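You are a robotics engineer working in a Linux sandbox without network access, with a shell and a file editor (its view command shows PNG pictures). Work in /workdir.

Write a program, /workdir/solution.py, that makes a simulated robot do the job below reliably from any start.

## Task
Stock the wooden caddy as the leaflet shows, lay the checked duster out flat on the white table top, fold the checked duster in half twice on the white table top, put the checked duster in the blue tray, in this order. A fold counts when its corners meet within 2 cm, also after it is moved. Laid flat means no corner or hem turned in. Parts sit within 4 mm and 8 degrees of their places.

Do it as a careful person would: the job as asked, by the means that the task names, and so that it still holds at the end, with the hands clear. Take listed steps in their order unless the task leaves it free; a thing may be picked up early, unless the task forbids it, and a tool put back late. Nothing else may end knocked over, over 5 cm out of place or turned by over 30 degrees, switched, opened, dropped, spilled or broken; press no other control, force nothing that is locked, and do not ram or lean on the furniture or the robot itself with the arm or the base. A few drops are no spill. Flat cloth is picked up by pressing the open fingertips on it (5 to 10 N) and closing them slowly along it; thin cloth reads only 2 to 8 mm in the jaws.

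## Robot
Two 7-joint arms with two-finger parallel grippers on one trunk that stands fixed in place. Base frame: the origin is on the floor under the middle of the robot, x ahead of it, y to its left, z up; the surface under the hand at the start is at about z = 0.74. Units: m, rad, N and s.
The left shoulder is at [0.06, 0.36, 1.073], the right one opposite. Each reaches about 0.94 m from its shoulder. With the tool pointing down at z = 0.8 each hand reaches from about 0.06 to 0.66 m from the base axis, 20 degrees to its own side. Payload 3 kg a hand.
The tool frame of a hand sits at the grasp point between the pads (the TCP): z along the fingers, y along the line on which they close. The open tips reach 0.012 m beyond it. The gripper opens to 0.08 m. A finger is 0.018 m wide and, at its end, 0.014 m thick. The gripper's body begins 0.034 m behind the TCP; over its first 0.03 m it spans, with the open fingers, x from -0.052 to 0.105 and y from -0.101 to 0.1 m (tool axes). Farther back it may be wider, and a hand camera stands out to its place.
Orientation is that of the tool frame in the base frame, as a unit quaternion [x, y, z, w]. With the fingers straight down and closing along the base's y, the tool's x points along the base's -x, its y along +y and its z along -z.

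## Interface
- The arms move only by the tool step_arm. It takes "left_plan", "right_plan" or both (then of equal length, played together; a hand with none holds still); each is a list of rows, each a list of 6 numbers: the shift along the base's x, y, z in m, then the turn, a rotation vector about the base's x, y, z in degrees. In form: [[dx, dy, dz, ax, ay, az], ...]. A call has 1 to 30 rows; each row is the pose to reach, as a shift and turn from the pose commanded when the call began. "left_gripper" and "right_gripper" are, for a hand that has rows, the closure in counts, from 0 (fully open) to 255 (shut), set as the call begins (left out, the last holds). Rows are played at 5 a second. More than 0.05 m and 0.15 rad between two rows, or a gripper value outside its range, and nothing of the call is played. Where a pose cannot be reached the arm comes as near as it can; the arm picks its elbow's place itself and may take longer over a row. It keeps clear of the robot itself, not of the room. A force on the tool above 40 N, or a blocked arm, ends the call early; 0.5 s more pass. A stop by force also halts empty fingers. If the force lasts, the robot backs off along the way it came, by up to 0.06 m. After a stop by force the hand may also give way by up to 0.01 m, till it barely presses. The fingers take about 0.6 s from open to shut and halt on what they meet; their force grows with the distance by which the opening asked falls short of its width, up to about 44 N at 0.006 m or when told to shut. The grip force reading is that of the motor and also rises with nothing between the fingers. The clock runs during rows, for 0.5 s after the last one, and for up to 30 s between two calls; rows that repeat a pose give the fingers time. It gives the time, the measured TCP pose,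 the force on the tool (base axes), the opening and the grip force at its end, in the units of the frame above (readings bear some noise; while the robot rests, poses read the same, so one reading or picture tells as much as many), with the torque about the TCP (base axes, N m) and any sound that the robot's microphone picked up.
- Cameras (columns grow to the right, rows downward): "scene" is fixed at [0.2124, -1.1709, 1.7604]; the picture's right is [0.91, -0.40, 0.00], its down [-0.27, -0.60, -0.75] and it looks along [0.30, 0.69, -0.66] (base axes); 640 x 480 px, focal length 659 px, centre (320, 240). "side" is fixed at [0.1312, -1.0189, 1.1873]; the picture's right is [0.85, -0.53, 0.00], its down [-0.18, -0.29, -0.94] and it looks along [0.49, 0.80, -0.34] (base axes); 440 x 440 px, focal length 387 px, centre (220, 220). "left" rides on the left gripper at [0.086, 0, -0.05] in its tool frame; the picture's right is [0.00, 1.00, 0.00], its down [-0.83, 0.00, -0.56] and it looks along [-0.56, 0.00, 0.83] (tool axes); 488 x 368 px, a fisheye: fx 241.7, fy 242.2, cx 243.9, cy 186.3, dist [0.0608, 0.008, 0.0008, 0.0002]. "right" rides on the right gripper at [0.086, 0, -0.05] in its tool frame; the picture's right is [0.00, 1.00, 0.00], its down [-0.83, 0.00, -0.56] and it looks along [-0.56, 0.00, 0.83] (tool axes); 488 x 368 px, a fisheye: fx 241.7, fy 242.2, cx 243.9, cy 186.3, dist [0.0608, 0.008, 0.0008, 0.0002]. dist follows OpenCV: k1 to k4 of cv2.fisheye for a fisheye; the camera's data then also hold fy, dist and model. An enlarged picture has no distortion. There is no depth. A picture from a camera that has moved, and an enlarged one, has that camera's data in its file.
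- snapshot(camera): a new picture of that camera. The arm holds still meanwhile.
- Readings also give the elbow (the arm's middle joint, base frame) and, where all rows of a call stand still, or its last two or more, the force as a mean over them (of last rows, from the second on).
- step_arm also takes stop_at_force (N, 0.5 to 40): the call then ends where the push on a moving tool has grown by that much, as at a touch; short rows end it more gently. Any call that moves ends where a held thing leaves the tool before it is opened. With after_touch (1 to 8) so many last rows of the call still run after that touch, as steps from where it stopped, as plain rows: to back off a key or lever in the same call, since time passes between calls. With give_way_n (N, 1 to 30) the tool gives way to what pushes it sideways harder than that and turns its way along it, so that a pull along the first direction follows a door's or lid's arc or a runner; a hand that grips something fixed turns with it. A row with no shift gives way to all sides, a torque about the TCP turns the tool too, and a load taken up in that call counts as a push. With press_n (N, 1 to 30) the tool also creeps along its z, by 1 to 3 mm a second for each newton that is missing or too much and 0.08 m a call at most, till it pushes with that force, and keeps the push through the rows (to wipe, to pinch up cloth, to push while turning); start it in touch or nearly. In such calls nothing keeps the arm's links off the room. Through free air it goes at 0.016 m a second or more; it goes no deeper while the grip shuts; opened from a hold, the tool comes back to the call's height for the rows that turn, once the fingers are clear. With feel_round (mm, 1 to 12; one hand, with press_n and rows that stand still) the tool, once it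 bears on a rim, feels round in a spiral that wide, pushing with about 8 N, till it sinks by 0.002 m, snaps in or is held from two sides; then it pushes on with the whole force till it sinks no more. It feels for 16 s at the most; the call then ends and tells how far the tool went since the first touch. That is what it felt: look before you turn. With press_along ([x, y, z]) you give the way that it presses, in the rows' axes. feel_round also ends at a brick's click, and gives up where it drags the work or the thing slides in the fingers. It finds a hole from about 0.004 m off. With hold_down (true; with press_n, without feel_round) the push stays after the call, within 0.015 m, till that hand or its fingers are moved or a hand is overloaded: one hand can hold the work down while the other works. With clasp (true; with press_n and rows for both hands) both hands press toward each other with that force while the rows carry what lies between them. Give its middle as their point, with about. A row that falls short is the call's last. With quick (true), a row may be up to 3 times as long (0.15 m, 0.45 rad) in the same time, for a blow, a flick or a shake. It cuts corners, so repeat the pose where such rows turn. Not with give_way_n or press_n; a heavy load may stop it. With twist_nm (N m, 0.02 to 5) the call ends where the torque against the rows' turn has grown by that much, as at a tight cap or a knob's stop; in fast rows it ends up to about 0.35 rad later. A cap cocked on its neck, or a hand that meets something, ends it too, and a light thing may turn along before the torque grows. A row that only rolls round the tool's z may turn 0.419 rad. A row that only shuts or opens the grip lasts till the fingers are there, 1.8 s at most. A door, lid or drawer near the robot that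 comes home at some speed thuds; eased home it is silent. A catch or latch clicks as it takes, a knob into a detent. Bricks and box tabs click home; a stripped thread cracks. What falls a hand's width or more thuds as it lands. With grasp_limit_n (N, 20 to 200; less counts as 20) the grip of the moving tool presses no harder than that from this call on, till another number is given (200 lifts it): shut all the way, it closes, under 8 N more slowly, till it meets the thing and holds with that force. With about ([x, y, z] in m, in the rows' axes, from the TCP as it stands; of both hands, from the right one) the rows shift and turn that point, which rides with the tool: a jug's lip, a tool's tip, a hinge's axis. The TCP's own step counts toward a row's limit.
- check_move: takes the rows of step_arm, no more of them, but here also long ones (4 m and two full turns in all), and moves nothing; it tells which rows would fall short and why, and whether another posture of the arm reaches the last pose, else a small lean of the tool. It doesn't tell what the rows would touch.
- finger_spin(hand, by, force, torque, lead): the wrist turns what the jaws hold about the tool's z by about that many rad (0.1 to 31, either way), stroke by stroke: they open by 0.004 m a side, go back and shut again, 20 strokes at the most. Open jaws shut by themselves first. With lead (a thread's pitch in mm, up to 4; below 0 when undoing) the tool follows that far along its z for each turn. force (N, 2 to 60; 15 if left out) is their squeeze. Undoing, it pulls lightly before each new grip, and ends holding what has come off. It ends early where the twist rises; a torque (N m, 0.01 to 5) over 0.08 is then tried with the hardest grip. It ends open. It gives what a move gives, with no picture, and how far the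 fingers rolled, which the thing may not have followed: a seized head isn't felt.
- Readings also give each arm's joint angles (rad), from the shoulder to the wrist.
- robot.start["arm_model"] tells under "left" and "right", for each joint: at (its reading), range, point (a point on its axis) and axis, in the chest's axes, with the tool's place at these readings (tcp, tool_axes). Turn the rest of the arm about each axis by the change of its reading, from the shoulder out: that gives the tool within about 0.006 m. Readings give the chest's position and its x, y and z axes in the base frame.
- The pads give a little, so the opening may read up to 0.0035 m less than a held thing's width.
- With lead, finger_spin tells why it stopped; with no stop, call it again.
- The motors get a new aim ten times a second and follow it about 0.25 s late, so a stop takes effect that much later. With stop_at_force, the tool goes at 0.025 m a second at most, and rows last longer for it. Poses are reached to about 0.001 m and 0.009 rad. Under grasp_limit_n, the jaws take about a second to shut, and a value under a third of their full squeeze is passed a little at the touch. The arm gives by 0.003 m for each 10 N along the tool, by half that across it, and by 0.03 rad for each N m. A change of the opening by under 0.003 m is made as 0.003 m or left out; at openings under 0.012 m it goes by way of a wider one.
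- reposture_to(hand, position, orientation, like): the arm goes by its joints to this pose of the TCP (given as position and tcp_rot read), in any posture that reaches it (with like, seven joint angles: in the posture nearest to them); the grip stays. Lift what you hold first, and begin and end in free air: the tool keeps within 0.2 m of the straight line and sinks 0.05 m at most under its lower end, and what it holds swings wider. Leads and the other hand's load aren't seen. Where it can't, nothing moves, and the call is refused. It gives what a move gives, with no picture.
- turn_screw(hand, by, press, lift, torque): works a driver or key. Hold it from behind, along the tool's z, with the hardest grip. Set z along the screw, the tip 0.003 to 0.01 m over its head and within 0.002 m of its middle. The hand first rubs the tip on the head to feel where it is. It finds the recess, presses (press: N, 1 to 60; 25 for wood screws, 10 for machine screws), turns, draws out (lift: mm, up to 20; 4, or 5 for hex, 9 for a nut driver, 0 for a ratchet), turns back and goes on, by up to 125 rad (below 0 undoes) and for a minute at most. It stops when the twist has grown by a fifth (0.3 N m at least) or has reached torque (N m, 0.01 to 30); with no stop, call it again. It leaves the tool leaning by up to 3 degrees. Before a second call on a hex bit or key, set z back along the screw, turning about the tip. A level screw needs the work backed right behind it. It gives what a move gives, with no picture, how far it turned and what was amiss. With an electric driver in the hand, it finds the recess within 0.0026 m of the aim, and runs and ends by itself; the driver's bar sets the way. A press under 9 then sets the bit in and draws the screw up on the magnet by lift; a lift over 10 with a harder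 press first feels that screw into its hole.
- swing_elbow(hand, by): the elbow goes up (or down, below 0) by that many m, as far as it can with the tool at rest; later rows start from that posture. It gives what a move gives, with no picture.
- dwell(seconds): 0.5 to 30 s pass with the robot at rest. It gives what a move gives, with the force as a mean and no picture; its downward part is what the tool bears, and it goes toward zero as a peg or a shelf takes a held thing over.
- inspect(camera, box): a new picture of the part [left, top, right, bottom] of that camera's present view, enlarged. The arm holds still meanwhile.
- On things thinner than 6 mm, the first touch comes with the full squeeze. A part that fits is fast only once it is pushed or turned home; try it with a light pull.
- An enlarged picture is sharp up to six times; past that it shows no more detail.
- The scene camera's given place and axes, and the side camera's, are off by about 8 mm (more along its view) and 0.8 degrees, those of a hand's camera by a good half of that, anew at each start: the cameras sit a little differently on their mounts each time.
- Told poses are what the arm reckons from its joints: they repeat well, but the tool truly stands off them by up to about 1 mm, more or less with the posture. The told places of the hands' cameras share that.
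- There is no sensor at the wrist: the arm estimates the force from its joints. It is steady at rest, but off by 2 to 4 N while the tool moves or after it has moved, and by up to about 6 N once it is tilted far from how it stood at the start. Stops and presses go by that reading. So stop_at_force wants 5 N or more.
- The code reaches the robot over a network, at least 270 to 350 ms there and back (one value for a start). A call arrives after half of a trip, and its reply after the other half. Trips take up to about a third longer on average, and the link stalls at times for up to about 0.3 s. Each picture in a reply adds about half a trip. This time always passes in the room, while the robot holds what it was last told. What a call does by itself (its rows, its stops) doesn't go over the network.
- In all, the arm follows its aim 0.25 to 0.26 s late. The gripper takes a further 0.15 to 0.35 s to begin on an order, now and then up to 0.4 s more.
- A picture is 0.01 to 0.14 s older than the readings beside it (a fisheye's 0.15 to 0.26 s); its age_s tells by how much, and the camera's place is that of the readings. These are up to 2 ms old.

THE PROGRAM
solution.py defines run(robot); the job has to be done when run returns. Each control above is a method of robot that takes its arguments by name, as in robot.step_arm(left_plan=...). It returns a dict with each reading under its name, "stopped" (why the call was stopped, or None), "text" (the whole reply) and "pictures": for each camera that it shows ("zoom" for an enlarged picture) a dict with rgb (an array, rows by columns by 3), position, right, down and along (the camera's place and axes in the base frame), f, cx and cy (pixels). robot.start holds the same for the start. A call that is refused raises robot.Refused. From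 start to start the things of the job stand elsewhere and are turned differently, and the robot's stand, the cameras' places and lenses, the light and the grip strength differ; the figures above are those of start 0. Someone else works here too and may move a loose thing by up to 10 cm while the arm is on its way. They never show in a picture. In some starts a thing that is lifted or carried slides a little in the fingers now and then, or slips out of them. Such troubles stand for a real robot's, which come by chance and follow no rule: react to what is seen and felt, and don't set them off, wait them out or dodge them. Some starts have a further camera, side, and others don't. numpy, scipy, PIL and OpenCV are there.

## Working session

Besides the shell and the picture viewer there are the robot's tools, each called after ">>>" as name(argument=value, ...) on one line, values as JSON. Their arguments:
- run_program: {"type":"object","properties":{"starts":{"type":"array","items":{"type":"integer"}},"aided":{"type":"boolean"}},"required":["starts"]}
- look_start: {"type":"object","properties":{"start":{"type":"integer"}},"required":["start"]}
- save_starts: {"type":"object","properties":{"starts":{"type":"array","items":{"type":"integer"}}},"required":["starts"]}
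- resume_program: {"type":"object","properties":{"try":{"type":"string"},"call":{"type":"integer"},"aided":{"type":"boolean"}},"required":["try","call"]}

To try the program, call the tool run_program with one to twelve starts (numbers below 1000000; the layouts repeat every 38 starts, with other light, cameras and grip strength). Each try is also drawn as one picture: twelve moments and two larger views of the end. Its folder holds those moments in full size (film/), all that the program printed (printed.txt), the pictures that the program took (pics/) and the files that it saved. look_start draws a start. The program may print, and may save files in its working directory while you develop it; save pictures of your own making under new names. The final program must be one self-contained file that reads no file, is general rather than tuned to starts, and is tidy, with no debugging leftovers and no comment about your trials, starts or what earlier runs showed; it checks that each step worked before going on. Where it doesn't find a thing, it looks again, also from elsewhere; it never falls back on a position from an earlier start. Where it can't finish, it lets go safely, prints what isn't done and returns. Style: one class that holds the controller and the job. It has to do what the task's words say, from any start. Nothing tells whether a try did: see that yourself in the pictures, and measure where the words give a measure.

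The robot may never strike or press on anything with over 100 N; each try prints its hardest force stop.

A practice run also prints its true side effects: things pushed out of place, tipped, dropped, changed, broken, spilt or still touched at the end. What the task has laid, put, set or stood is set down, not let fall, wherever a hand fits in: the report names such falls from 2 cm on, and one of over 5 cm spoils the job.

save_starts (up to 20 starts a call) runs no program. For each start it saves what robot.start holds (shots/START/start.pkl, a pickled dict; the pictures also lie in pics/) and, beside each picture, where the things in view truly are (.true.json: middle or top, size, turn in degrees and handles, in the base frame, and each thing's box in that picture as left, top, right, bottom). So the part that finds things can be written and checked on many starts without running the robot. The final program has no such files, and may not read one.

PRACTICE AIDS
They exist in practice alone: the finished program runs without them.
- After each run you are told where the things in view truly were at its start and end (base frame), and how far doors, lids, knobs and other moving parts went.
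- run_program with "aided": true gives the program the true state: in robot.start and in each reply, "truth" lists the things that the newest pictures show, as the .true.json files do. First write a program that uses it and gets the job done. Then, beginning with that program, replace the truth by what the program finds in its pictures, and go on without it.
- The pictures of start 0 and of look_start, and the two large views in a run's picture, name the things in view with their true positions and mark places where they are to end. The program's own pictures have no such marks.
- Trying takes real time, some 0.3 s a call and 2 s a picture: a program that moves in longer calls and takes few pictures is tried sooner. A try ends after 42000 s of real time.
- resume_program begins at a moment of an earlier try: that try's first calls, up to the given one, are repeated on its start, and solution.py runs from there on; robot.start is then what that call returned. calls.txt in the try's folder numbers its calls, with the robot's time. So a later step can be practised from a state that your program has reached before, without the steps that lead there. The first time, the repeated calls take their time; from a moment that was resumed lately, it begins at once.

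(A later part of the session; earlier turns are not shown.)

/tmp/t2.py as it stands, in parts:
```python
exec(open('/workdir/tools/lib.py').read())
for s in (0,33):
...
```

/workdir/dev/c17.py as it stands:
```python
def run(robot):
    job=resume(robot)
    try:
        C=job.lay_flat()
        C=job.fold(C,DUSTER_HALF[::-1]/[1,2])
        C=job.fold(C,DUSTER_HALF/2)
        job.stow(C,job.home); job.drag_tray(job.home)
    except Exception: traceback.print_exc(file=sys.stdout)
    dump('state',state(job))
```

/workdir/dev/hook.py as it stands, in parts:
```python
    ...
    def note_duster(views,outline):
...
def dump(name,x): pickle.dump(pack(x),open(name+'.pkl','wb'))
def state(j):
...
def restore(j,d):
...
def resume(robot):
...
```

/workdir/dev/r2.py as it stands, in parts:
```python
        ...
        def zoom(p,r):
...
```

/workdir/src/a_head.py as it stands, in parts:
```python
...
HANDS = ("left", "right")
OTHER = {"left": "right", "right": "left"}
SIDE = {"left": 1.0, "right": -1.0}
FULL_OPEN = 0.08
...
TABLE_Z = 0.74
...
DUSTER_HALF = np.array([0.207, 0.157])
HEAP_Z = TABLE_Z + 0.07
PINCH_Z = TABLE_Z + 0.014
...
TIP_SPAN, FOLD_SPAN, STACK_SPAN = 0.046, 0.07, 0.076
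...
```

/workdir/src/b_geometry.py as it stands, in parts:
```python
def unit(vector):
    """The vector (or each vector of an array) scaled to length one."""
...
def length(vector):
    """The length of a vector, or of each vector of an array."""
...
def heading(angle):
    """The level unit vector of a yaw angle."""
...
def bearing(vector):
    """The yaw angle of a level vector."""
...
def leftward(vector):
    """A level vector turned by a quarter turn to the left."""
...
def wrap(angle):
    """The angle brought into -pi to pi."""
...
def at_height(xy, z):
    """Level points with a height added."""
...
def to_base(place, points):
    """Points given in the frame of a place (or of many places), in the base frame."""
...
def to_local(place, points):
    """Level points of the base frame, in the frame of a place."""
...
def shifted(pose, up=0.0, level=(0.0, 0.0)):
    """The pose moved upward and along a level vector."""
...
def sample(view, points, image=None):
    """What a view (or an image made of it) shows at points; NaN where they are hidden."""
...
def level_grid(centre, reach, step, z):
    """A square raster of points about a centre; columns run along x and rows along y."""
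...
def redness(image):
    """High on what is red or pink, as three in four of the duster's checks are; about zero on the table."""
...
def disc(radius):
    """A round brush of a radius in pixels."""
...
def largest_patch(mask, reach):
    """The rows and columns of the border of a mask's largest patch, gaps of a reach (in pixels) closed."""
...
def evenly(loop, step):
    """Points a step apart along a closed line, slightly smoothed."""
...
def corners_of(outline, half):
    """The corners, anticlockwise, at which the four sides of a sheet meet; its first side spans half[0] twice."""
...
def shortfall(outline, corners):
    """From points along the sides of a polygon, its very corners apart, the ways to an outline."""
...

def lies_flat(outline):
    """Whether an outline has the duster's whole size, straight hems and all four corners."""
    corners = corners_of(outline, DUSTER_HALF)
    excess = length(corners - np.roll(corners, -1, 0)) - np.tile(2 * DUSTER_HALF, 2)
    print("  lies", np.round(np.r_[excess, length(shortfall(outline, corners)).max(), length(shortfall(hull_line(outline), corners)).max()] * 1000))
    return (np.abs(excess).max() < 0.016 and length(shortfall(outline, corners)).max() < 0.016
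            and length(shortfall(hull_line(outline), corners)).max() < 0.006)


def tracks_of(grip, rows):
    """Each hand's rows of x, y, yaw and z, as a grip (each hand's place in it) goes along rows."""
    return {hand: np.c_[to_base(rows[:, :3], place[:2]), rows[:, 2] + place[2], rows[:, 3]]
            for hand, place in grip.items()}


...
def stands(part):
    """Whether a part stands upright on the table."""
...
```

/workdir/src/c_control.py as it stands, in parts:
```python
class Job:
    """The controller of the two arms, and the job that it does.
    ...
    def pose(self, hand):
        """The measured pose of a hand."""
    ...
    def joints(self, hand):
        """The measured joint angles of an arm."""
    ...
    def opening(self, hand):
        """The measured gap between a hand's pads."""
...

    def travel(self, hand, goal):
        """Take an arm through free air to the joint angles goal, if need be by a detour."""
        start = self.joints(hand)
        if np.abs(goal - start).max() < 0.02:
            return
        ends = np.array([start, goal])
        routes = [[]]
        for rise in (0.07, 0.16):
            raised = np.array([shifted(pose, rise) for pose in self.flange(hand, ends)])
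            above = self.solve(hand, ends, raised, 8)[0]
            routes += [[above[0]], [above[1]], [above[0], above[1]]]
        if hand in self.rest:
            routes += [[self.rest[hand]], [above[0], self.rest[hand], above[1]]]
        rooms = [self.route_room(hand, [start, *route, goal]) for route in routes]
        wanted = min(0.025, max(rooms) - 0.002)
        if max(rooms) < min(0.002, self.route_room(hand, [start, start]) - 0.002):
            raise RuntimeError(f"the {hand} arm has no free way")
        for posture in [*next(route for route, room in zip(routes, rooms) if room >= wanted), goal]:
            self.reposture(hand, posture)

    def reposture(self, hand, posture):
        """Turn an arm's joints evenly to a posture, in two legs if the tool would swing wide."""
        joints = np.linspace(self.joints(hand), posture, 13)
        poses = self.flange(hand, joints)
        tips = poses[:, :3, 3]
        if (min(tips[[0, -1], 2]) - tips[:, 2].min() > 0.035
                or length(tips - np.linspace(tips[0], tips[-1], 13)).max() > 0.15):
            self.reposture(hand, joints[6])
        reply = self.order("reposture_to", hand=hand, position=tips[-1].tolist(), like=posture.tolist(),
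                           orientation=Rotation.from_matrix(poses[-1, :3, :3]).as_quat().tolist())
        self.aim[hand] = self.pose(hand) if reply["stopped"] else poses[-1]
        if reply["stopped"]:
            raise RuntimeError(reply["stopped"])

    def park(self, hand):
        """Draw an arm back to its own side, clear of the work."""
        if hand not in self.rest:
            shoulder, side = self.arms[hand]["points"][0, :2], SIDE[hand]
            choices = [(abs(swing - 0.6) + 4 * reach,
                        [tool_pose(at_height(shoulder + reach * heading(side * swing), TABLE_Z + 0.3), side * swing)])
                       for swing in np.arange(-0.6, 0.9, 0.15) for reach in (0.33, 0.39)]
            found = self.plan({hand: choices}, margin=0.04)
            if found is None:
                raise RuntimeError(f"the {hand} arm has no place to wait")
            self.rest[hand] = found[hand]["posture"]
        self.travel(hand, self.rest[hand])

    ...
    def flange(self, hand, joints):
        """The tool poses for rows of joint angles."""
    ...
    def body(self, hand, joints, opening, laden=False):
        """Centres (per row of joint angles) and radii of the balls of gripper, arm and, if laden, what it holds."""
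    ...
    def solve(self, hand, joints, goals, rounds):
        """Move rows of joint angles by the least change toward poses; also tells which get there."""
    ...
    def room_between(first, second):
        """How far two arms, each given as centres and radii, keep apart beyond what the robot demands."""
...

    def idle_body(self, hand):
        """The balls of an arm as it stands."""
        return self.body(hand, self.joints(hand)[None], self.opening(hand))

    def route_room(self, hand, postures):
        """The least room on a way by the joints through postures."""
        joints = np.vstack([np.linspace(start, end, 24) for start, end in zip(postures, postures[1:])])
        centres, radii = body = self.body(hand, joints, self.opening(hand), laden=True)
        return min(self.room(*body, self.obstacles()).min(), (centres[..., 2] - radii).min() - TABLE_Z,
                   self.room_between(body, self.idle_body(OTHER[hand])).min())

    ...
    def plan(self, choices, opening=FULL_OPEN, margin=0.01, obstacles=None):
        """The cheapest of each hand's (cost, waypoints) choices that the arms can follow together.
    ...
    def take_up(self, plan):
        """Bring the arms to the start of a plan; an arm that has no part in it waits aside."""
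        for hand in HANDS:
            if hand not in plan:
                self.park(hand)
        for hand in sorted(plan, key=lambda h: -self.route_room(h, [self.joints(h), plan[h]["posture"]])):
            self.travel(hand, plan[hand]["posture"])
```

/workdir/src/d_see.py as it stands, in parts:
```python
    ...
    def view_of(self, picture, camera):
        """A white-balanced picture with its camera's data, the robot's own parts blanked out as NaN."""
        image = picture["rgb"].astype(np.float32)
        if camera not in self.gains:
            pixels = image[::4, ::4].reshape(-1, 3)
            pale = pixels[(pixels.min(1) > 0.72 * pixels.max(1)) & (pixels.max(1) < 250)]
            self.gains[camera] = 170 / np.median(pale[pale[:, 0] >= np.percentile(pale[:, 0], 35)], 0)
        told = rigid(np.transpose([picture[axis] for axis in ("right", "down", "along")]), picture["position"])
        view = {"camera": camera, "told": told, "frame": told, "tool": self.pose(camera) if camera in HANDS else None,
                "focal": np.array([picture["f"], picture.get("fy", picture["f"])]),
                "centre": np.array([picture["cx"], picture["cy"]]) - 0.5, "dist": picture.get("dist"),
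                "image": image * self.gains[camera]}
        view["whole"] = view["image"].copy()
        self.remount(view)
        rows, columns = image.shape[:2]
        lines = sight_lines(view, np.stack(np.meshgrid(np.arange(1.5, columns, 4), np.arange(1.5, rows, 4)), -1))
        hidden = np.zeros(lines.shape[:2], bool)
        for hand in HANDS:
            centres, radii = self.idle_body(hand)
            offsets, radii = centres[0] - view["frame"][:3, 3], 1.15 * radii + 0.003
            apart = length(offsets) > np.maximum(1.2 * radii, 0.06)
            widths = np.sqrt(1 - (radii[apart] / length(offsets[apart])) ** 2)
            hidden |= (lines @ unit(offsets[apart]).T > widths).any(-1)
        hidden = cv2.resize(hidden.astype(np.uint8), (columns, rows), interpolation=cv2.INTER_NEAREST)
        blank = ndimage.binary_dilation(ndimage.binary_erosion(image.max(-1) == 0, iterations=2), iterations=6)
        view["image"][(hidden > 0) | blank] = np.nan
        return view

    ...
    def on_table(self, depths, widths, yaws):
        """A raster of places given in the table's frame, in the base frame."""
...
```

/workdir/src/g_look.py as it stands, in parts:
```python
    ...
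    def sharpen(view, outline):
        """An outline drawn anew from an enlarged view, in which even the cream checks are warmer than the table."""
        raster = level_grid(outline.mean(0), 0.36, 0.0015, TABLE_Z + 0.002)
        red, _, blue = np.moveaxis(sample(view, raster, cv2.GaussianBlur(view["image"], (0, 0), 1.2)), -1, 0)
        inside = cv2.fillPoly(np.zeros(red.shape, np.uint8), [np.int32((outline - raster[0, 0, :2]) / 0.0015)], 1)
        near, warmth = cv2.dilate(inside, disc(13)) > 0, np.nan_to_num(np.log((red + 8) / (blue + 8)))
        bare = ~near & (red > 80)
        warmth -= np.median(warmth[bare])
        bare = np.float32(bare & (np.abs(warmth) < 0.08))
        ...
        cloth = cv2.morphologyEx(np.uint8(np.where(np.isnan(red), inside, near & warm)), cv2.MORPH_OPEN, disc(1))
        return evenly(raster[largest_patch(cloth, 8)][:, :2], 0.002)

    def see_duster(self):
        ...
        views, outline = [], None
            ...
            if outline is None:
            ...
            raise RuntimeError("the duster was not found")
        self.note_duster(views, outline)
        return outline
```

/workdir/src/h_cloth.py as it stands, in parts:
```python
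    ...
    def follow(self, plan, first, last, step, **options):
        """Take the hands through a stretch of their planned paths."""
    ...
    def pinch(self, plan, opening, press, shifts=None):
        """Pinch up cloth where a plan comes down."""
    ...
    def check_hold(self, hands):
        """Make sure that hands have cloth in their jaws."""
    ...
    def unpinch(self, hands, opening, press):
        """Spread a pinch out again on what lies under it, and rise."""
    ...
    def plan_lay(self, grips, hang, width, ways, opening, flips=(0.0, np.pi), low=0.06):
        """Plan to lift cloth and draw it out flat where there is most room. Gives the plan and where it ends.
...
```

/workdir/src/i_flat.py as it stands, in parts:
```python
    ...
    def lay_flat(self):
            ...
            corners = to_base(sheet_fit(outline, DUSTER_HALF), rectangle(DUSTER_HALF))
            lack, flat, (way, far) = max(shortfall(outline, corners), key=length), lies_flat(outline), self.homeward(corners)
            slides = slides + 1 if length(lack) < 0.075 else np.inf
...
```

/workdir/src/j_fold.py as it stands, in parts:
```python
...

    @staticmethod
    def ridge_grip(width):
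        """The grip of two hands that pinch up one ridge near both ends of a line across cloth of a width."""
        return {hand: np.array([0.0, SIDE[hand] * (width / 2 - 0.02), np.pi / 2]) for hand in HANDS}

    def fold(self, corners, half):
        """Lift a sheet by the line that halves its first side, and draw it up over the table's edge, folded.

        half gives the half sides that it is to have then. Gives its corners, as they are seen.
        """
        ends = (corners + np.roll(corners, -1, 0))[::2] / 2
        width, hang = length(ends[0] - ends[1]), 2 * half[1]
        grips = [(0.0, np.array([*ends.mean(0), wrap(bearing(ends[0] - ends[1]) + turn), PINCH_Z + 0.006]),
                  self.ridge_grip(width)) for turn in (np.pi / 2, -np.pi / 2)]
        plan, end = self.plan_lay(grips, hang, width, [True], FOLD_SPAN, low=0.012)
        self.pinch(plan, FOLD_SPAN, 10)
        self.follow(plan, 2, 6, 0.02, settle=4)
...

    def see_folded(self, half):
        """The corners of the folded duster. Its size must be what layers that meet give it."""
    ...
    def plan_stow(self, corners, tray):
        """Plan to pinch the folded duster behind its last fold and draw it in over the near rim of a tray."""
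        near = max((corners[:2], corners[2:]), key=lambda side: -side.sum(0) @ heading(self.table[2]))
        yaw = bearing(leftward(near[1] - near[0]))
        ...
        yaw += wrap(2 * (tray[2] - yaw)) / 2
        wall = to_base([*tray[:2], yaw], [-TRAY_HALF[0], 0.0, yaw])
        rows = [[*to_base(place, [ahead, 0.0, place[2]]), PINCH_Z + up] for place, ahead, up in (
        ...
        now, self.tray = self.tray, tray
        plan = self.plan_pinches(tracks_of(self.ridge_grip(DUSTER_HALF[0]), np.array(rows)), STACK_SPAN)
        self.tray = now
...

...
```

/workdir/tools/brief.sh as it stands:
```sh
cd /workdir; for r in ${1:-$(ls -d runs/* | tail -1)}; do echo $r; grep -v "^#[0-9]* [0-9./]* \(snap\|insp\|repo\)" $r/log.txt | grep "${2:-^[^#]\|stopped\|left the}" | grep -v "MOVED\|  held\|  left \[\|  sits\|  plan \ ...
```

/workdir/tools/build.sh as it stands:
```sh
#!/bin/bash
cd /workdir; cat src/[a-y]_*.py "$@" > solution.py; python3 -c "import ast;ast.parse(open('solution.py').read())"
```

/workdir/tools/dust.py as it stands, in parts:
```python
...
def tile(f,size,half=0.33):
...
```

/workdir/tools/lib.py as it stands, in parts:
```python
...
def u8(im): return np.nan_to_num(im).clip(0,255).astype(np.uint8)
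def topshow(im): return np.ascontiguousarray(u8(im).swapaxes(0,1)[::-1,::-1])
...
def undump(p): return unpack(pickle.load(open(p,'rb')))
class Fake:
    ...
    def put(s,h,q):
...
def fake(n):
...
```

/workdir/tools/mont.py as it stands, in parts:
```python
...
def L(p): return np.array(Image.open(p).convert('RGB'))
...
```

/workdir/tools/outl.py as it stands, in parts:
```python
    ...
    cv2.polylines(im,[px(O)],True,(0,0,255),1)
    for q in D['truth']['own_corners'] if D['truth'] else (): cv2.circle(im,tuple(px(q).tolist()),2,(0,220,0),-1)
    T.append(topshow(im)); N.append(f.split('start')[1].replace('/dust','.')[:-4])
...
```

View /workdir/view/a.png

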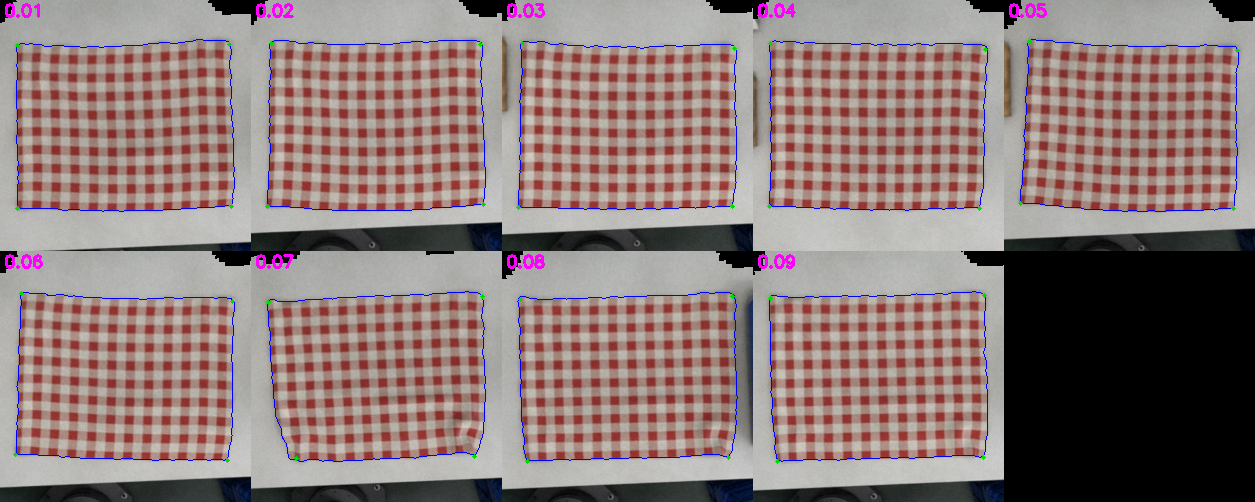

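```bash
cd /workdir && cat /tmp/t2.py | head -20; cat > /tmp/t5.py <<'E'
exec(open('/workdir/tools/lib.py').read())
D=undump('runs/052_start0/dust09.pkl'); j=fake(0); restore(j,D['state'])
for h in HANDS: j.park(h)
C=corners_of(D['outline'],DUSTER_HALF)
def tu(plan):
    for h,w in plan.items(): print(h,w['posture'],w['path'][1][:3,3],w['path'][1][:3,0],w['cost'],w['index'],'rest',j.rest[h])
    print('between',j.room_between(*[w['body'] for w in plan.values()]).round(3))
    for h in HANDS:
        j.readings.update(j.robot.put(OTHER[h],plan[OTHER[h]]['posture'])); j.readings.update(j.robot.put(h,j.rest[h]))
        Q=np.linspace(j.rest[h],plan[h]['posture'],12); print(h,j.room_between(j.body(h,Q,0.08),j.idle_body(OTHER[h])).round(3))
    sys.exit()
j.take_up=tu
j.fold(C,DUSTER_HALF[::-1]/[1,2])
E
python3 /tmp/t5.py; tail -30 runs/052_start0/log.txt | grep "^#" | cut -c1-150
```

```text
exec(open('/workdir/tools/lib.py').read())
for s in (0,33):
    j=fake(s); restore(j,pickle.load(open('/workdir/runs/023_start%d/state.pkl'%s,'rb'))); j.note_hang=lambda:0
    j.duster,j.heap=j.heap[:2],None
    t=time.time(); g=j.on_table([-0.15],[-0.54],[0.0])[0]; p=j.plan_drag(g); print({h:(w['index'],w['cost']) for h,w in p.items()},time.time()-t); j.tray=g
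    O=undump('/workdir/runs/040_start0/dust01.pkl')['outline']; O=O-O.mean(0)+j.duster
    t=time.time(); h=j.open_up(O,[]); print(h,time.time()-t)
    O=evenly(to_base([*j.work_spot(),0.2],np.concatenate(np.linspace(rectangle((0.14,0.19)),np.roll(rectangle((0.14,0.19)),-1,0),150,axis=1))),0.002)
    fol=j.follow
    def follow(plan,a,b,st,**k):
        if 'stop_at_force' in k:
            j.move({h:[shifted(w['path'][6],0,(0,-SIDE[h]*0.1))] for h,w in plan.items()}); return True
        return fol(plan,a,b,st,**k)
    j.follow=follow
    for H in ([(O[0],0.5),(O[-180],0.5)],[(O[140],0.5),(O[330],0.5)]):
        t=time.time(); h=j.open_up(O,H); print(h,time.time()-t)
  lay 1.83 left right [ 0.6133 -0.3234  0.0449] True 1.0
left [ 1.0872  0.7036 -0.0935  1.6916 -0.1841  0.6549  1.1807] [ 0.4477 -0.2187  0.76  ] [-0.9798 -0.0209 -0.1987] 0.44961530485913387 7 rest [-0.1496 -0.6653  0.0002  2.7735  0.0002  1.0335 -0.    ]
right [-0.1432  0.8662  0.466   1.428  -0.346   1.1349  0.3699] [ 0.7269 -0.2128  0.76  ] [-0.9798 -0.0209  0.1987] 0.5840389063865634 8 rest [-0.6003 -0.6653 -0.0002  2.7734 -0.0002  1.0333  0.0002]
between [0.052 0.06  0.067 0.057 0.046 0.033 0.02  0.038 0.061 0.084 0.085 0.091 0.103 0.096 0.097 0.104 0.104 0.104 0.103 0.102 0.103 0.103 0.102 0.103 0.105 0.105 0.106]
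left [ 0.465  0.42   0.369  0.314  0.253  0.19   0.126  0.068  0.023 -0.002  0.023  0.052]
right [0.163 0.153 0.141 0.129 0.117 0.107 0.101 0.088 0.079 0.079 0.065 0.052]
#82 919.2/240 step  r n8 p[0.5844, -0.077, 0.7544] f[-0.8, -4.1, 5.3] w0.0796  press_n 
#83 920.7/242 step  r n3 p[0.5829, -0.0763, 0.7602] f[-0.5, -1.3, -1.6] w0.0796  
#84 922.3/243 step  r n4 p[0.5826, -0.0767, 0.8407] f[0.8, -1.2, -1.6] w0.0796  
#85 925.2/244 repo  r n0 p[0.584, -0.2136, 1.1271] f[-0.2, -0.7, 0.3] w0.0796 dq 0.06 
#86 925.2/245 snap right  
#87 925.2/246 insp right  
#88 930.4/250 repo  r n0 p[0.7272, -0.2128, 0.8404] f[-1.0, -1.7, 0.5] w0.0796 dq 0.01 
```

```bash
cd /workdir && python3 - <<'E'
s=open('src/c_control.py').read()
a=s.index("    def travel(self, hand, goal):"); b=s.index("    def reposture(self")
s=s[:a]+'''    def route(self, hand, postures, goal):
        """The room on, and the stations of, an arm's best way to the joint angles goal from the arms' postures."""
        start, other = postures[hand], postures[OTHER[hand]]
        if np.abs(goal - start).max() < 0.02:
            return 1.0, []
        ends = np.array([start, goal])
        routes = [[]]
        for rise in (0.07, 0.16):
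            raised = np.array([shifted(pose, rise) for pose in self.flange(hand, ends)])
            above = self.solve(hand, ends, raised, 8)[0]
            routes += [[above[0]], [above[1]], [above[0], above[1]]]
        if hand in self.rest:
            routes += [[self.rest[hand]], [above[0], self.rest[hand], above[1]]]
        rooms = [self.route_room(hand, [start, *route, goal], other) for route in routes]
        chosen = next(route for route, room in zip(routes, rooms) if room >= min(0.025, max(rooms) - 0.002))
        return max(rooms) - min(0.002, self.route_room(hand, [start, start], other) - 0.002), [*chosen, goal]

    def travel(self, *orders):
        """Take the arms through free air by the first roomy one of orders, each a list of (hand, joint angles)."""
        best, most = None, 0.0
        for order in orders:
            postures, stations, least = {hand: self.joints(hand) for hand in HANDS}, [], 1.0
            for hand, goal in order:
                room, route = self.route(hand, postures, goal)
                postures[hand], least = goal, min(least, room)
                stations += [(hand, posture) for posture in route]
            if least >= most:
                best, most = stations, least + 0.003
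            if most > 0.02:
                break
        if best is None:
            raise RuntimeError("the arms have no free way")
        for hand, posture in best:
            self.reposture(hand, posture)

'''+s[b:]
s=s.replace("        self.travel(hand, self.rest[hand])","        self.travel([(hand, self.rest[hand])])")
s=s.replace('''    def route_room(self, hand, postures):
        """The least room on a way by the joints through postures."""''','''    def route_room(self, hand, postures, other):
        """The least room on an arm's way by the joints through postures, the other arm being in a posture."""''')
s=s.replace("self.room_between(body, self.idle_body(OTHER[hand])).min())","self.room_between(body, self.body(OTHER[hand], other[None], FULL_OPEN)).min())")
s=s.replace('''        for hand in sorted(plan, key=lambda h: -self.route_room(h, [self.joints(h), plan[h]["posture"]])):
            self.travel(hand, plan[hand]["posture"])
''','''        orders = list(itertools.permutations([(hand, way["posture"]) for hand, way in plan.items()]))
        self.travel(*orders, *([(order[-1][0], self.rest[order[-1][0]]), *order] for order in orders))
''')
s=s.replace('''    def idle_body(self, hand):
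        """The balls of an arm as it stands."""
        return self.body(hand, self.joints(hand)[None], self.opening(hand))

''','')
open('src/c_control.py','w').write(s)
s=open('src/d_see.py').read()
s=s.replace("self.idle_body(hand)","self.body(hand, self.joints(hand)[None], self.opening(hand))")
open('src/d_see.py','w').write(s)
s=open('src/b_geometry.py').read()
s=s.replace('''def lies_flat(outline):
    """Whether an outline has the duster's whole size, straight hems and all four corners."""''','''def lies_flat(outline, bow):
    """Whether an outline has the duster's whole size, all four corners and hems that are straight within bow."""''').replace("corners)).max() < 0.006)","corners)).max() < bow)").replace("length(shortfall(outline, corners)).max() < 0.016","length(shortfall(outline, corners)).max() < bow + 0.008")
open('src/b_geometry.py','w').write(s)
s=open('src/i_flat.py').read()
s=s.replace("lies_flat(outline), self","lies_flat(outline, 0.006 + 0.002 * min(slides, 3)), self")
open('src/i_flat.py','w').write(s)
E
grep -n "idle_body\|travel(" src/*.py; python3 tools/states.py runs/052_start0; tools/build.sh dev/hook.py dev/states.py dev/c17.py; tail -1 runs/052_start0/calls.txt
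```

```text
src/c_control.py:90:    def travel(self, *orders):
src/c_control.py:133:        self.travel([(hand, self.rest[hand])])
src/c_control.py:319:        self.travel(*orders, *([(order[-1][0], self.rest[order[-1][0]]), *order] for order in orders))
452 930.4 s reposture_to
```

>>> resume_program(try="052_start0", call=452, aided=true)

```text
start 0: the program ran to its end; ended at 1117 s after 74 calls; force stops 0; side effects: none; picture: runs/053_start0/film.png
truly, at the start (base frame, m): wooden caddy middle [0.66, 0.216, 0.78], turned -86.0 degrees; white sleeving spool middle [0.523, 0.24, 0.762], turned -17.0 degrees; red sleeving spool middle [0.424, 0.304, 0.762], turned -158.0 degrees; yellow sleeving spool middle [0.492, 0.041, 0.762], turned -63.0 degrees; green sleeving spool middle [0.713, 0.41, 0.762], turned 6.0 degrees; blue terminal pot middle [0.446, 0.237, 0.764], turned -117.0 degrees; red terminal pot middle [0.526, 0.165, 0.764], turned -179.0 degrees; yellow terminal pot middle [0.65, 0.507, 0.764], turned 78.0 degrees; amber tape roll middle [0.53, 0.38, 0.749], turned -110.0 degrees; amber tape roll middle [0.468, 0.496, 0.749], turned 65.0 degrees; amber tape roll middle [0.574, 0.499, 0.749], turned 162.0 degrees; checked duster middle [0.627, -0.164, 0.765], its own corners [[0.549, -0.064, 0.743], [0.617, -0.151, 0.741], [0.72, -0.239, 0.741], [0.623, -0.098, 0.775]], 17% lying open; white table top top [0.723, -0.097, 0.74], turned -88.0 degrees; tray top [0.619, -0.489, 0.744], turned -104.0 degrees; blue tray middle [0.619, -0.489, 0.757], turned -104.0 degrees; caddy leaflet middle [0.916, 0.292, 0.873], turned -89.0 degrees
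truly, at the end (base frame, m): wooden caddy middle [0.664, 0.212, 0.78], turned -89.0 degrees; white sleeving spool middle [0.699, 0.304, 0.78], turned -11.0 degrees; red sleeving spool middle [0.699, 0.243, 0.78], turned -161.0 degrees; yellow sleeving spool middle [0.7, 0.181, 0.78], turned -67.0 degrees; green sleeving spool middle [0.7, 0.12, 0.78], turned -27.0 degrees; blue terminal pot middle [0.636, 0.306, 0.77], turned -95.0 degrees; red terminal pot middle [0.636, 0.248, 0.77], turned 171.0 degrees; yellow terminal pot middle [0.636, 0.193, 0.77], turned -13.0 degrees; amber tape roll middle [0.634, 0.123, 0.767], turned -139.0 degrees; amber tape roll middle [0.634, 0.124, 0.786], turned 20.0 degrees; amber tape roll middle [0.635, 0.124, 0.805], turned 122.0 degrees; checked duster middle [0.53, -0.341, 0.755], its own corners [[0.452, -0.251, 0.745], [0.469, -0.266, 0.746], [0.473, -0.263, 0.745], [0.466, -0.243, 0.747]], 17% lying open; white table top top [0.723, -0.097, 0.74], turned -88.0 degrees; tray top [0.542, -0.34, 0.744], turned -88.0 degrees; blue tray middle [0.542, -0.34, 0.757], turned -88.0 degrees
```

```bash
cd /workdir && tools/brief.sh; r=$(ls -d runs/* | tail -1); python3 tools/outl.py 5 250 $r/dust*
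```

```text
runs/053_start0
  DUSTER 1 [[0.738, -0.007], [0.424, -0.021], [0.431, -0.416], [0.743, -0.418]] adj [314. 395. 312. 411.] 0.75 0.98
  lies [-1.  4.  7.  6.  6.  6.]
  flat True [ 0.0008 -0.006 ] 0.0
  lay 1.81 left right [ 0.6133 -0.3234  0.0449] True 1.0
  DUSTER 2 [[0.446, -0.487], [0.436, -0.172], [0.435, -0.169], [0.444, -0.481]] adj [315.   3. 312.  10.] 0.764 0.49
  excess [10.7275 -2.1129 11.0937  1.0838]
  lay 2.07 left right [ 0.5526 -0.0858  0.0449] True 1.6
  DUSTER 3 [[0.414, 0.022], [0.429, 0.006], [0.432, 0.01], [0.427, 0.026]] adj [22.  5. 18. 15.] 0.758 0.28
  excess [24.5121 21.0317 -0.2466 23.8012]
  DUSTER 4 [[0.414, 0.022], [0.429, 0.006], [0.432, 0.01], [0.427, 0.026]] adj [22.  5. 18. 15.] 0.758 0.28
  excess [23.3563 20.8002  3.3436 22.2563]
  DUSTER 5 [[0.452, -0.251], [0.469, -0.266], [0.473, -0.263], [0.466, -0.243]] adj [23.  5. 21. 16.] 0.785 0.17
  excess [ 58.4803 -34.0864 -45.6943 -33.8297]
Traceback (most recent call last):
  File "solution.py", line 2182, in run
    job.stow(C,job.home); job.drag_tray(job.home)
    ~~~~~~~~^^^^^^^^^^^^
  File "solution.py", line 2106, in stow
    if not within(self.tray, TRAY_HALF + 0.005, self.see_folded(DUSTER_HALF / 2)).all():
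                                                ~~~~~~~~~~~~~~~^^^^^^^^^^^^^^^^^
  File "solution.py", line 2036, in see_folded
    raise RuntimeError("its corners do not meet")
RuntimeError: its corners do not meet
```

View /workdir/view/a.png

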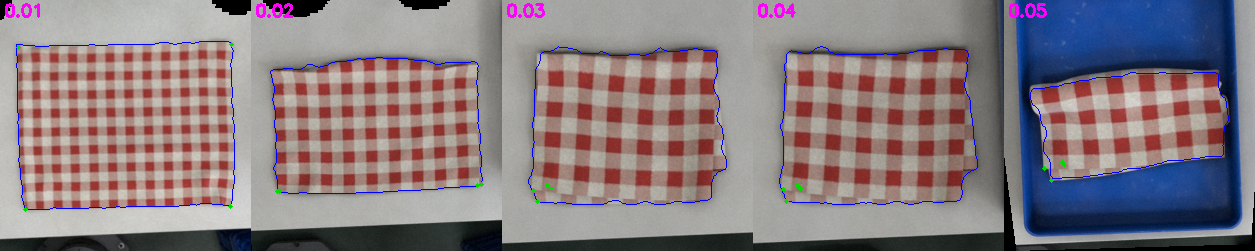

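```bash
cd /workdir && grep -B1 "DUSTER" runs/053_start0/log.txt | grep "^#" | cut -c1-40; cat >> dev/hook.py <<'E'
def watch(job,zoom=None):
    order=job.order
    def watched(control,**a):
        r=order(control,**a)
        if control=='step_arm':
            l,q=job.pose('left')[:3,3],job.pose('right')[:3,3]
            if zoom:
                for h in HANDS: order('inspect',camera=h,box=zoom)
            else: order('snapshot',camera='scene')
            d=job.truth['checked duster']; D=np.array(d['own_corners'])
            print('  W%d'%job.ncall,np.round(np.c_[to_local([*(l+q)[:2]/2,bearing(-leftward((l-q)[:2]))],D),D[:,2]-l[2]]*1000).astype(int).tolist(),d['top_z'],'z%.3f'%l[2],[job.opening(h) for h in HANDS])
        return r
    job.order=watched
E
cat > dev/c19.py <<'E'
def run(robot):
    job=resume(robot); job.tray=job.on_table([-0.15],[-0.54],[0.0])[0]; job.duster=np.array([0.53,-0.33])
    try:
        C=job.see_folded(DUSTER_HALF[::-1]/[1,2]); watch(job,[134,108,354,328])
        C=job.fold(C,DUSTER_HALF/2)
    except Exception: traceback.print_exc(file=sys.stdout)
    dump('state',state(job))
E
python3 tools/states.py runs/053_start0; tools/build.sh dev/hook.py dev/states.py dev/c19.py
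```

```text
#3 932.7/4 insp right  
#24 992.9/118 insp right  
#44 1047.0/265 insp right  
#56 1069.7/283 insp right  
#74 1115.2/436 insp right  
```

>>> resume_program(try="053_start0", call=476, aided=true)

```text
start 0: the program ran to its end; ended at 1061 s after 45 calls; force stops 0; side effects: none; picture: runs/054_start0/film.png
truly, at the start (base frame, m): wooden caddy middle [0.66, 0.216, 0.78], turned -86.0 degrees; white sleeving spool middle [0.523, 0.24, 0.762], turned -17.0 degrees; red sleeving spool middle [0.424, 0.304, 0.762], turned -158.0 degrees; yellow sleeving spool middle [0.492, 0.041, 0.762], turned -63.0 degrees; green sleeving spool middle [0.713, 0.41, 0.762], turned 6.0 degrees; blue terminal pot middle [0.446, 0.237, 0.764], turned -117.0 degrees; red terminal pot middle [0.526, 0.165, 0.764], turned -179.0 degrees; yellow terminal pot middle [0.65, 0.507, 0.764], turned 78.0 degrees; amber tape roll middle [0.53, 0.38, 0.749], turned -110.0 degrees; amber tape roll middle [0.468, 0.496, 0.749], turned 65.0 degrees; amber tape roll middle [0.574, 0.499, 0.749], turned 162.0 degrees; checked duster middle [0.627, -0.164, 0.765], its own corners [[0.549, -0.064, 0.743], [0.617, -0.151, 0.741], [0.72, -0.239, 0.741], [0.623, -0.098, 0.775]], 17% lying open; white table top top [0.723, -0.097, 0.74], turned -88.0 degrees; tray top [0.619, -0.489, 0.744], turned -104.0 degrees; blue tray middle [0.619, -0.489, 0.757], turned -104.0 degrees; caddy leaflet middle [0.916, 0.292, 0.873], turned -89.0 degrees
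truly, at the end (base frame, m): wooden caddy middle [0.664, 0.212, 0.78], turned -89.0 degrees; white sleeving spool middle [0.699, 0.304, 0.78], turned -11.0 degrees; red sleeving spool middle [0.699, 0.243, 0.78], turned -161.0 degrees; yellow sleeving spool middle [0.7, 0.181, 0.78], turned -67.0 degrees; green sleeving spool middle [0.7, 0.12, 0.78], turned -27.0 degrees; blue terminal pot middle [0.636, 0.306, 0.77], turned -95.0 degrees; red terminal pot middle [0.636, 0.248, 0.77], turned 171.0 degrees; yellow terminal pot middle [0.636, 0.193, 0.77], turned -13.0 degrees; amber tape roll middle [0.634, 0.123, 0.767], turned -139.0 degrees; amber tape roll middle [0.634, 0.124, 0.786], turned 20.0 degrees; amber tape roll middle [0.635, 0.124, 0.805], turned 122.0 degrees; checked duster middle [0.501, -0.081, 0.744], its own corners [[0.415, 0.022, 0.741], [0.429, 0.005, 0.743], [0.431, 0.009, 0.741], [0.427, 0.026, 0.747]], 28% lying open; white table top top [0.723, -0.097, 0.74], turned -88.0 degrees; tray top [0.596, -0.644, 0.744], turned -88.0 degrees
```

```bash
cd /workdir && tools/brief.sh; r=$(ls -d runs/* | tail -1); grep "press_n" $r/log.txt | cut -c1-150; cat > tools/zm.py <<'E'
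# zm.py size i j k ... : pairs of watch zooms
exec(open('/workdir/tools/lib.py').read())
r=sorted(glob.glob('/workdir/runs/*'))[-1]; F=sorted(glob.glob(r+'/pics/*zoom.png'),key=lambda f:int(f.split('/')[-1].split('_')[0])); s=int(sys.argv[1]); k0=int(sys.argv[2]); K=[int(a) for a in sys.argv[3:]]
montage([cv2.resize(L(F[k0+2*k+h])[::-1,::-1],(s,s),interpolation=cv2.INTER_AREA) for h in (0,1) for k in K],len(K),'/workdir/view/a.png')
E
python3 tools/zm.py 200 1 1 2 4 6 7 9
```

```text
runs/054_start0
  DUSTER 1 [[0.446, -0.487], [0.436, -0.172], [0.435, -0.169], [0.444, -0.481]] adj [315.   3. 312.  10.] 0.764 0.49
  excess [12.6843 -1.395  10.6741  0.062 ]
  lay 2.06 left right [ 0.5526 -0.0858  0.0449] True 1.6
  W11 [[-162, 97, -18], [153, 97, -19], [156, 98, -18], [-156, 99, -10]] 0.765 z0.760 [0.0698, 0.0704]
  W14 [[-161, 98, -15], [154, 96, -16], [157, 97, -15], [-155, 101, -6]] 0.768 z0.757 [0.0698, 0.0704]
  W17 [[-133, 99, -15], [122, 98, -16], [124, 100, -14], [-126, 101, -7]] 0.774 z0.757 [0.0038, 0.008]
  W20 [[-135, 98, -19], [122, 97, -20], [125, 98, -19], [-125, 103, -10]] 0.778 z0.761 [0.0038, 0.007]
  W23 [[-2, 112, -148], [11, 92, -143], [12, 94, -139], [-10, 114, -131]] 0.942 z0.926 [0.0038, 0.004]
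  W26 [[-4, 112, -148], [9, 91, -143], [11, 94, -139], [-11, 113, -131]] 0.943 z0.926 [0.0038, 0.004]
  W29 [[-133, 114, -26], [-120, 96, -24], [-118, 100, -26], [-120, 118, -20]] 0.783 z0.767 [0.004, 0.004]
  W32 [[-133, 114, -24], [-120, 97, -22], [-117, 101, -24], [-121, 118, -19]] 0.781 z0.765 [0.0238, 0.024]
  W35 [[-132, 115, -30], [-119, 97, -28], [-117, 101, -30], [-120, 118, -25]] 0.78 z0.771 [0.0238, 0.024]
  W38 [[-183, 114, -31], [-170, 97, -29], [-167, 100, -31], [-171, 118, -25]] 0.758 z0.772 [0.0238, 0.024]
  W41 [[-182, 115, -110], [-169, 97, -108], [-167, 101, -110], [-170, 118, -104]] 0.758 z0.851 [0.0238, 0.024]
  DUSTER 2 [[0.415, 0.022], [0.429, 0.005], [0.431, 0.009], [0.427, 0.026]] adj [22.  5. 18. 14.] 0.758 0.28
  excess [21.8605 21.67    2.6614 22.3919]
#12 1015.6/22 step  l n5 p[0.4548, -0.3257, 0.7566] f[0.6, 0.7, 9.4] w0.0698 r n5 p[0.6221, -0.319, 0.7561] f[-3.3, -0.3, 9.8] w0.0704  press_n 
#15 1022.4/55 step  l n1 p[0.4557, -0.3265, 0.7567] f[0.1, -0.4, 10.6] w0.0038 r n1 p[0.6224, -0.3183, 0.7565] f[-1.7, 0.9, 10.0] w0.008  press_n 
```

View /workdir/view/a.png

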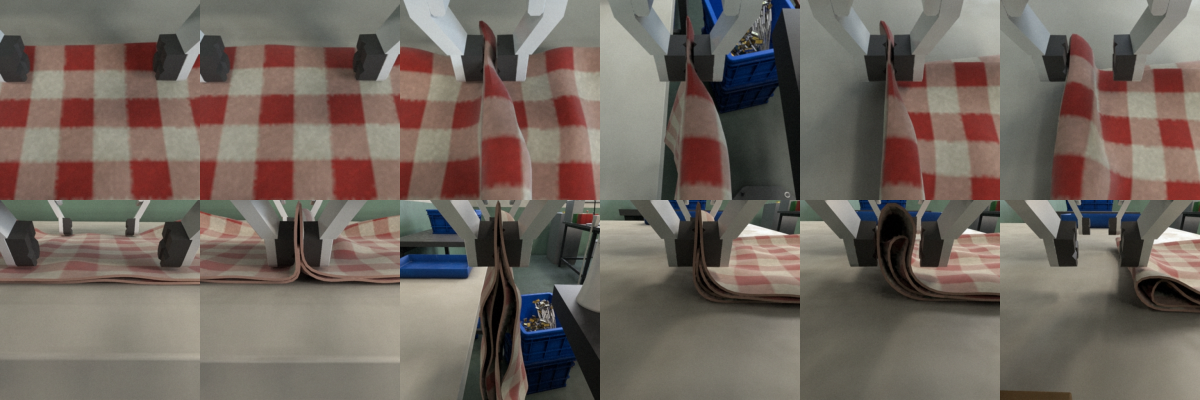

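```bash
cd /workdir && python3 - <<'E'
s=open('src/g_look.py').read()
a=s.index("        red, _, blue = np.moveaxis(sample"); b=s.index("        return evenly(raster[largest_patch(cloth")
s=s[:a]+'''        red, green, blue = np.moveaxis(np.log(sample(view, raster, cv2.GaussianBlur(view["image"], (0, 0), 1.2)) + 8), -1, 0)
        inside = cv2.fillPoly(np.zeros(red.shape, np.uint8), [np.int32((outline - raster[0, 0, :2]) / 0.0015)], 1)
        near, tones = cv2.dilate(inside, disc(13)) > 0, np.nan_to_num(np.dstack([red - blue, -green]))
        tones -= np.median(tones[~near & (red > 4.4)], 0)
        bare = np.float32(~near & (np.abs(tones) < [0.08, 0.4]).all(-1))[..., None].repeat(2, -1)
        tones -= cv2.GaussianBlur(tones * bare, (0, 0), 12) / (cv2.GaussianBlur(bare, (0, 0), 12) + 1e-3)
        warmth, shade = np.moveaxis(tones, -1, 0)
        warm = warmth > np.maximum(0.3 * cv2.dilate(warmth, disc(3)), np.maximum(0.35 * shade, 0.035))
        cloth = cv2.morphologyEx(np.uint8(np.where(np.isnan(red), inside, near & warm)), cv2.MORPH_OPEN, disc(1))
'''+s[b:]
s=s.replace("        self.note_duster(views, outline)\n        return outline\n","        self.note_duster(views, outline)\n        self.duster_view = views[-1]\n        return outline\n")
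open('src/g_look.py','w').write(s)
s=open('src/b_geometry.py').read()
s=s.replace('''def tracks_of(grip, rows):''','''def middle_thread(view, corners):
    """The ends of the thread that halves a sheet's first side: it has as many checks to either side of it."""
    sheet = np.linspace(np.linspace(*corners[:2], 201), np.linspace(*corners[:1:-1], 201), 100)
    stripes = np.nan_to_num(sample(view, at_height(sheet, TABLE_Z + 0.004), redness(view["image"])))
    stripes -= stripes.mean(1, keepdims=True)
    beats = np.exp(-2j * np.pi * np.outer(np.arange(5, 20, 0.05), np.linspace(0, 1, 201)))
    waves = stripes * beats[np.abs(stripes @ beats.T).sum(0).argmax()]
    waves = ndimage.gaussian_filter1d(waves, 5 / length(corners[0] - corners[1]), axis=1, mode="constant")
    hems = np.exp(1j * np.angle(waves[10:-10, [0, -1]].sum(0))).sum()
    return np.array([sheet[row, 100] - CHECK * np.angle(waves[rows, 100].sum() / hems) / (2 * np.pi) * unit(corners[1] - corners[0])
                     for row, rows in ((0, slice(3, 15)), (-1, slice(-15, -3)))])


def tracks_of(grip, rows):''')
open('src/b_geometry.py','w').write(s)
s=open('src/a_head.py').read()
s=s.replace("HEAP_Z =","CHECK = 0.0375\nHEAP_Z =")
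open('src/a_head.py','w').write(s)
s=open('src/j_fold.py').read()
s=s.replace("ends = (corners + np.roll(corners, -1, 0))[::2] / 2","ends = middle_thread(self.duster_view, corners)")
open('src/j_fold.py','w').write(s)
s=open('tools/outl.py').read()
s=s.replace("    for q in D['truth']","""    op=D['truth']['lies_open'] if D['truth'] else 1; H=DUSTER_HALF if op>0.9 else DUSTER_HALF[::-1]/[1,2] if op>0.4 else DUSTER_HALF/2
    if 'SH' in os.environ:
        C=corners_of(O,H); E=middle_thread(D['views'][-1],C); cv2.polylines(im,[px(E)],False,(0,255,255),1); print(f,np.round(1000*(length(C-np.roll(C,-1,0))-np.tile(2*H,2))),np.round(1000*(E-(C+np.roll(C,-1,0))[::2]/2))[:,1])
    for q in D['truth']""")
open('tools/outl.py','w').write(s)
E
SH=1 python3 tools/outl.py 4 320 runs/052_start0/dust05.pkl runs/053_start0/dust0[123].pkl
```

```text
runs/052_start0/dust05.pkl [ 1.  8. -9.  8.] [-0.  1.]
runs/053_start0/dust01.pkl [-1.  3.  7.  6.] [0. 0.]
runs/053_start0/dust02.pkl [ 6. -2. 11. -2.] [ 3. -1.]
runs/053_start0/dust03.pkl [21. 17. -1. 16.] [ 4. -7.]
```

View /workdir/view/a.png

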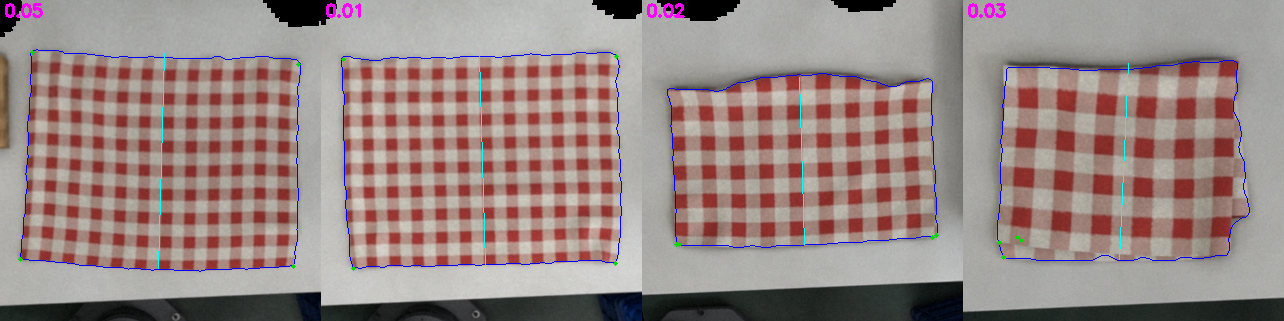

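```bash
cd /workdir && cat > /tmp/t6.py <<'E'
exec(open('/workdir/tools/lib.py').read())
import json
D=undump('runs/054_start0/dust01.pkl'); v=D['views'][-1]; O=Job.sharpen(v,D['outline']); C=corners_of(O,DUSTER_HALF[::-1]/[1,2]); print(middle_thread(v,C),v['camera'],v['frame'][:3,3])
F=sorted(glob.glob('runs/054_start0/pics/*zoom.png'),key=lambda f:int(f.split('/')[-1].split('_')[0]))
R=level_grid([0.6,-0.319],0.06,0.0004,TABLE_Z+0.006); im=u8(sample(v,R)).copy(); cv2.line(im,(0,150),(300,150),(0,255,255)); T=[topshow(im)]
print([f.split('/')[-1] for f in F[:8]])
for k in (3,5,7): T.append(cv2.resize(L(F[k])[::-1,::-1],(301,301),interpolation=cv2.INTER_AREA))
montage(T,4,'view/a.png')
E
python3 /tmp/t6.py; grep "^#9 \|^#12" runs/054_start0/log.txt
```

```text
[[ 0.4349 -0.325 ]
 [ 0.6394 -0.3194]] right [ 0.4644 -0.3364  1.2062]
['541_zoom.png', '544_zoom.png', '551_zoom.png', '552_zoom.png', '554_zoom.png', '555_zoom.png', '557_zoom.png', '558_zoom.png']
#9 1012.8/13 step  l n6 p[0.4545, -0.3247, 0.7602] f[-0.4, -1.6, 1.1] w0.0698 r n6 p[0.621, -0.3191, 0.7604] f[-1.3, -1.9, 1.2] w0.0704  
#12 1015.6/22 step  l n5 p[0.4548, -0.3257, 0.7566] f[0.6, 0.7, 9.4] w0.0698 r n5 p[0.6221, -0.319, 0.7561] f[-3.3, -0.3, 9.8] w0.0704  press_n 
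```

View /workdir/view/a.png

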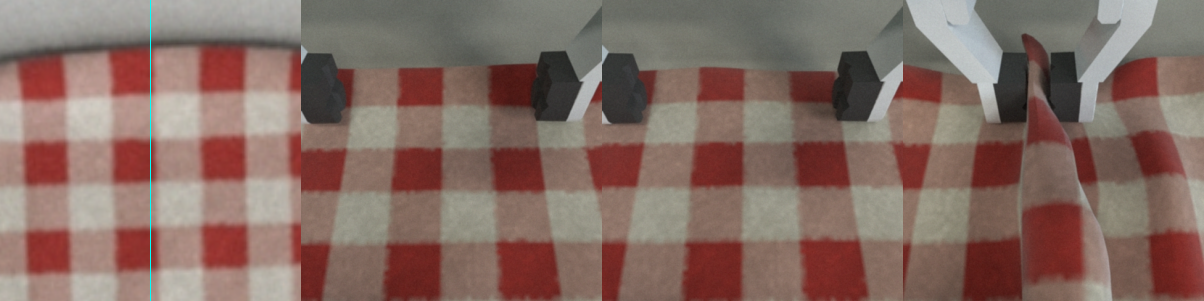

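```bash
cd /workdir && python3 - <<'E'
s=open('src/j_fold.py').read()
a=s.index("    @staticmethod\n    def ridge_grip"); b=s.index("        plan, end = self.plan_lay(")
s=s[:a]+'''    @staticmethod
    def ridge_grip(left, right):
        """The hold and the grip of two hands that pinch up one ridge at two spots."""
        return (np.array([*(left + right) / 2, bearing(leftward(right - left)), PINCH_Z + 0.007]),
                {hand: np.array([0.0, SIDE[hand] * length(left - right) / 2, np.pi / 2]) for hand in HANDS})

    def fold(self, corners, half, insets):
        """Lift a sheet by the thread that halves its first side, and draw it up over the table's edge, folded.

        half gives the half sides that it is to have then, insets how far inside its near and its far edge it is
        pinched. Gives its corners, as they are seen.
        """
        near, far = sorted(middle_thread(self.duster_view, corners), key=lambda end: end @ heading(self.table[2]))
        spots, hang = [near + insets[0] * unit(far - near), far - insets[1] * unit(far - near)], 2 * half[1]
        grips, width = [(0.0, *self.ridge_grip(*spots[::way])) for way in (1, -1)], 2 * half[0]
'''+s[b:]
a=s.index("        near = max((corners[:2]"); b=s.index("        wall = to_base(")
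s=s[:a]+'''        right, left = max((corners[:2], corners[2:]), key=lambda side: side.sum(0) @ heading(self.table[2]))
        yaw = bearing(leftward(right - left))
        edge = to_base([*left, yaw], [0.0, to_local([*left, yaw], corners.mean(0))[1], yaw])
        hold, grip = self.ridge_grip(*to_base(edge, [[-self.margin, way * (DUSTER_HALF[0] / 2 - 0.022)] for way in (1, -1)]))
        yaw += wrap(2 * (tray[2] - yaw)) / 2
'''+s[b:]
s=s.replace("tracks_of(self.ridge_grip(DUSTER_HALF[0]), np.array(rows))","tracks_of(grip, np.array(rows))")
open('src/j_fold.py','w').write(s)
E
cat > dev/c19.py <<'E'
def run(robot):
    job=resume(robot); job.tray=job.on_table([-0.15],[-0.54],[0.0])[0]; job.duster=np.array([0.53,-0.33])
    ch=job.check_hold
    def check(H): print('  w',[job.opening(h) for h in H]); ch(H)
    job.check_hold=check
    try:
        C=job.see_folded(DUSTER_HALF[::-1]/[1,2])
        C=job.fold(C,DUSTER_HALF/2,(0.015,0.036))
        for job.margin in (0.05,0.04,0.03,0.06):
            plan=job.plan_stow(C,job.on_table([-0.19],[-0.1],[0.0])[0])
            job.pinch(plan, STACK_SPAN, 12); job.follow(plan, 2, 6, 0.02, settle=2); job.check_hold(plan); job.follow(plan, 6, -2, 0.015)
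            for h in HANDS: job.order('inspect',camera=h,box=[134,108,354,328])
            job.follow(plan, -2, -1, 0.008); job.unpinch(plan, STACK_SPAN, 12); job.duster=(job.aim['left']+job.aim['right'])[:2,3]/2
            C=job.see_folded(DUSTER_HALF/2)
    except Exception: traceback.print_exc(file=sys.stdout)
    dump('state',state(job))
E
tools/build.sh dev/hook.py dev/states.py dev/c19.py
```

```text
(no output)
```

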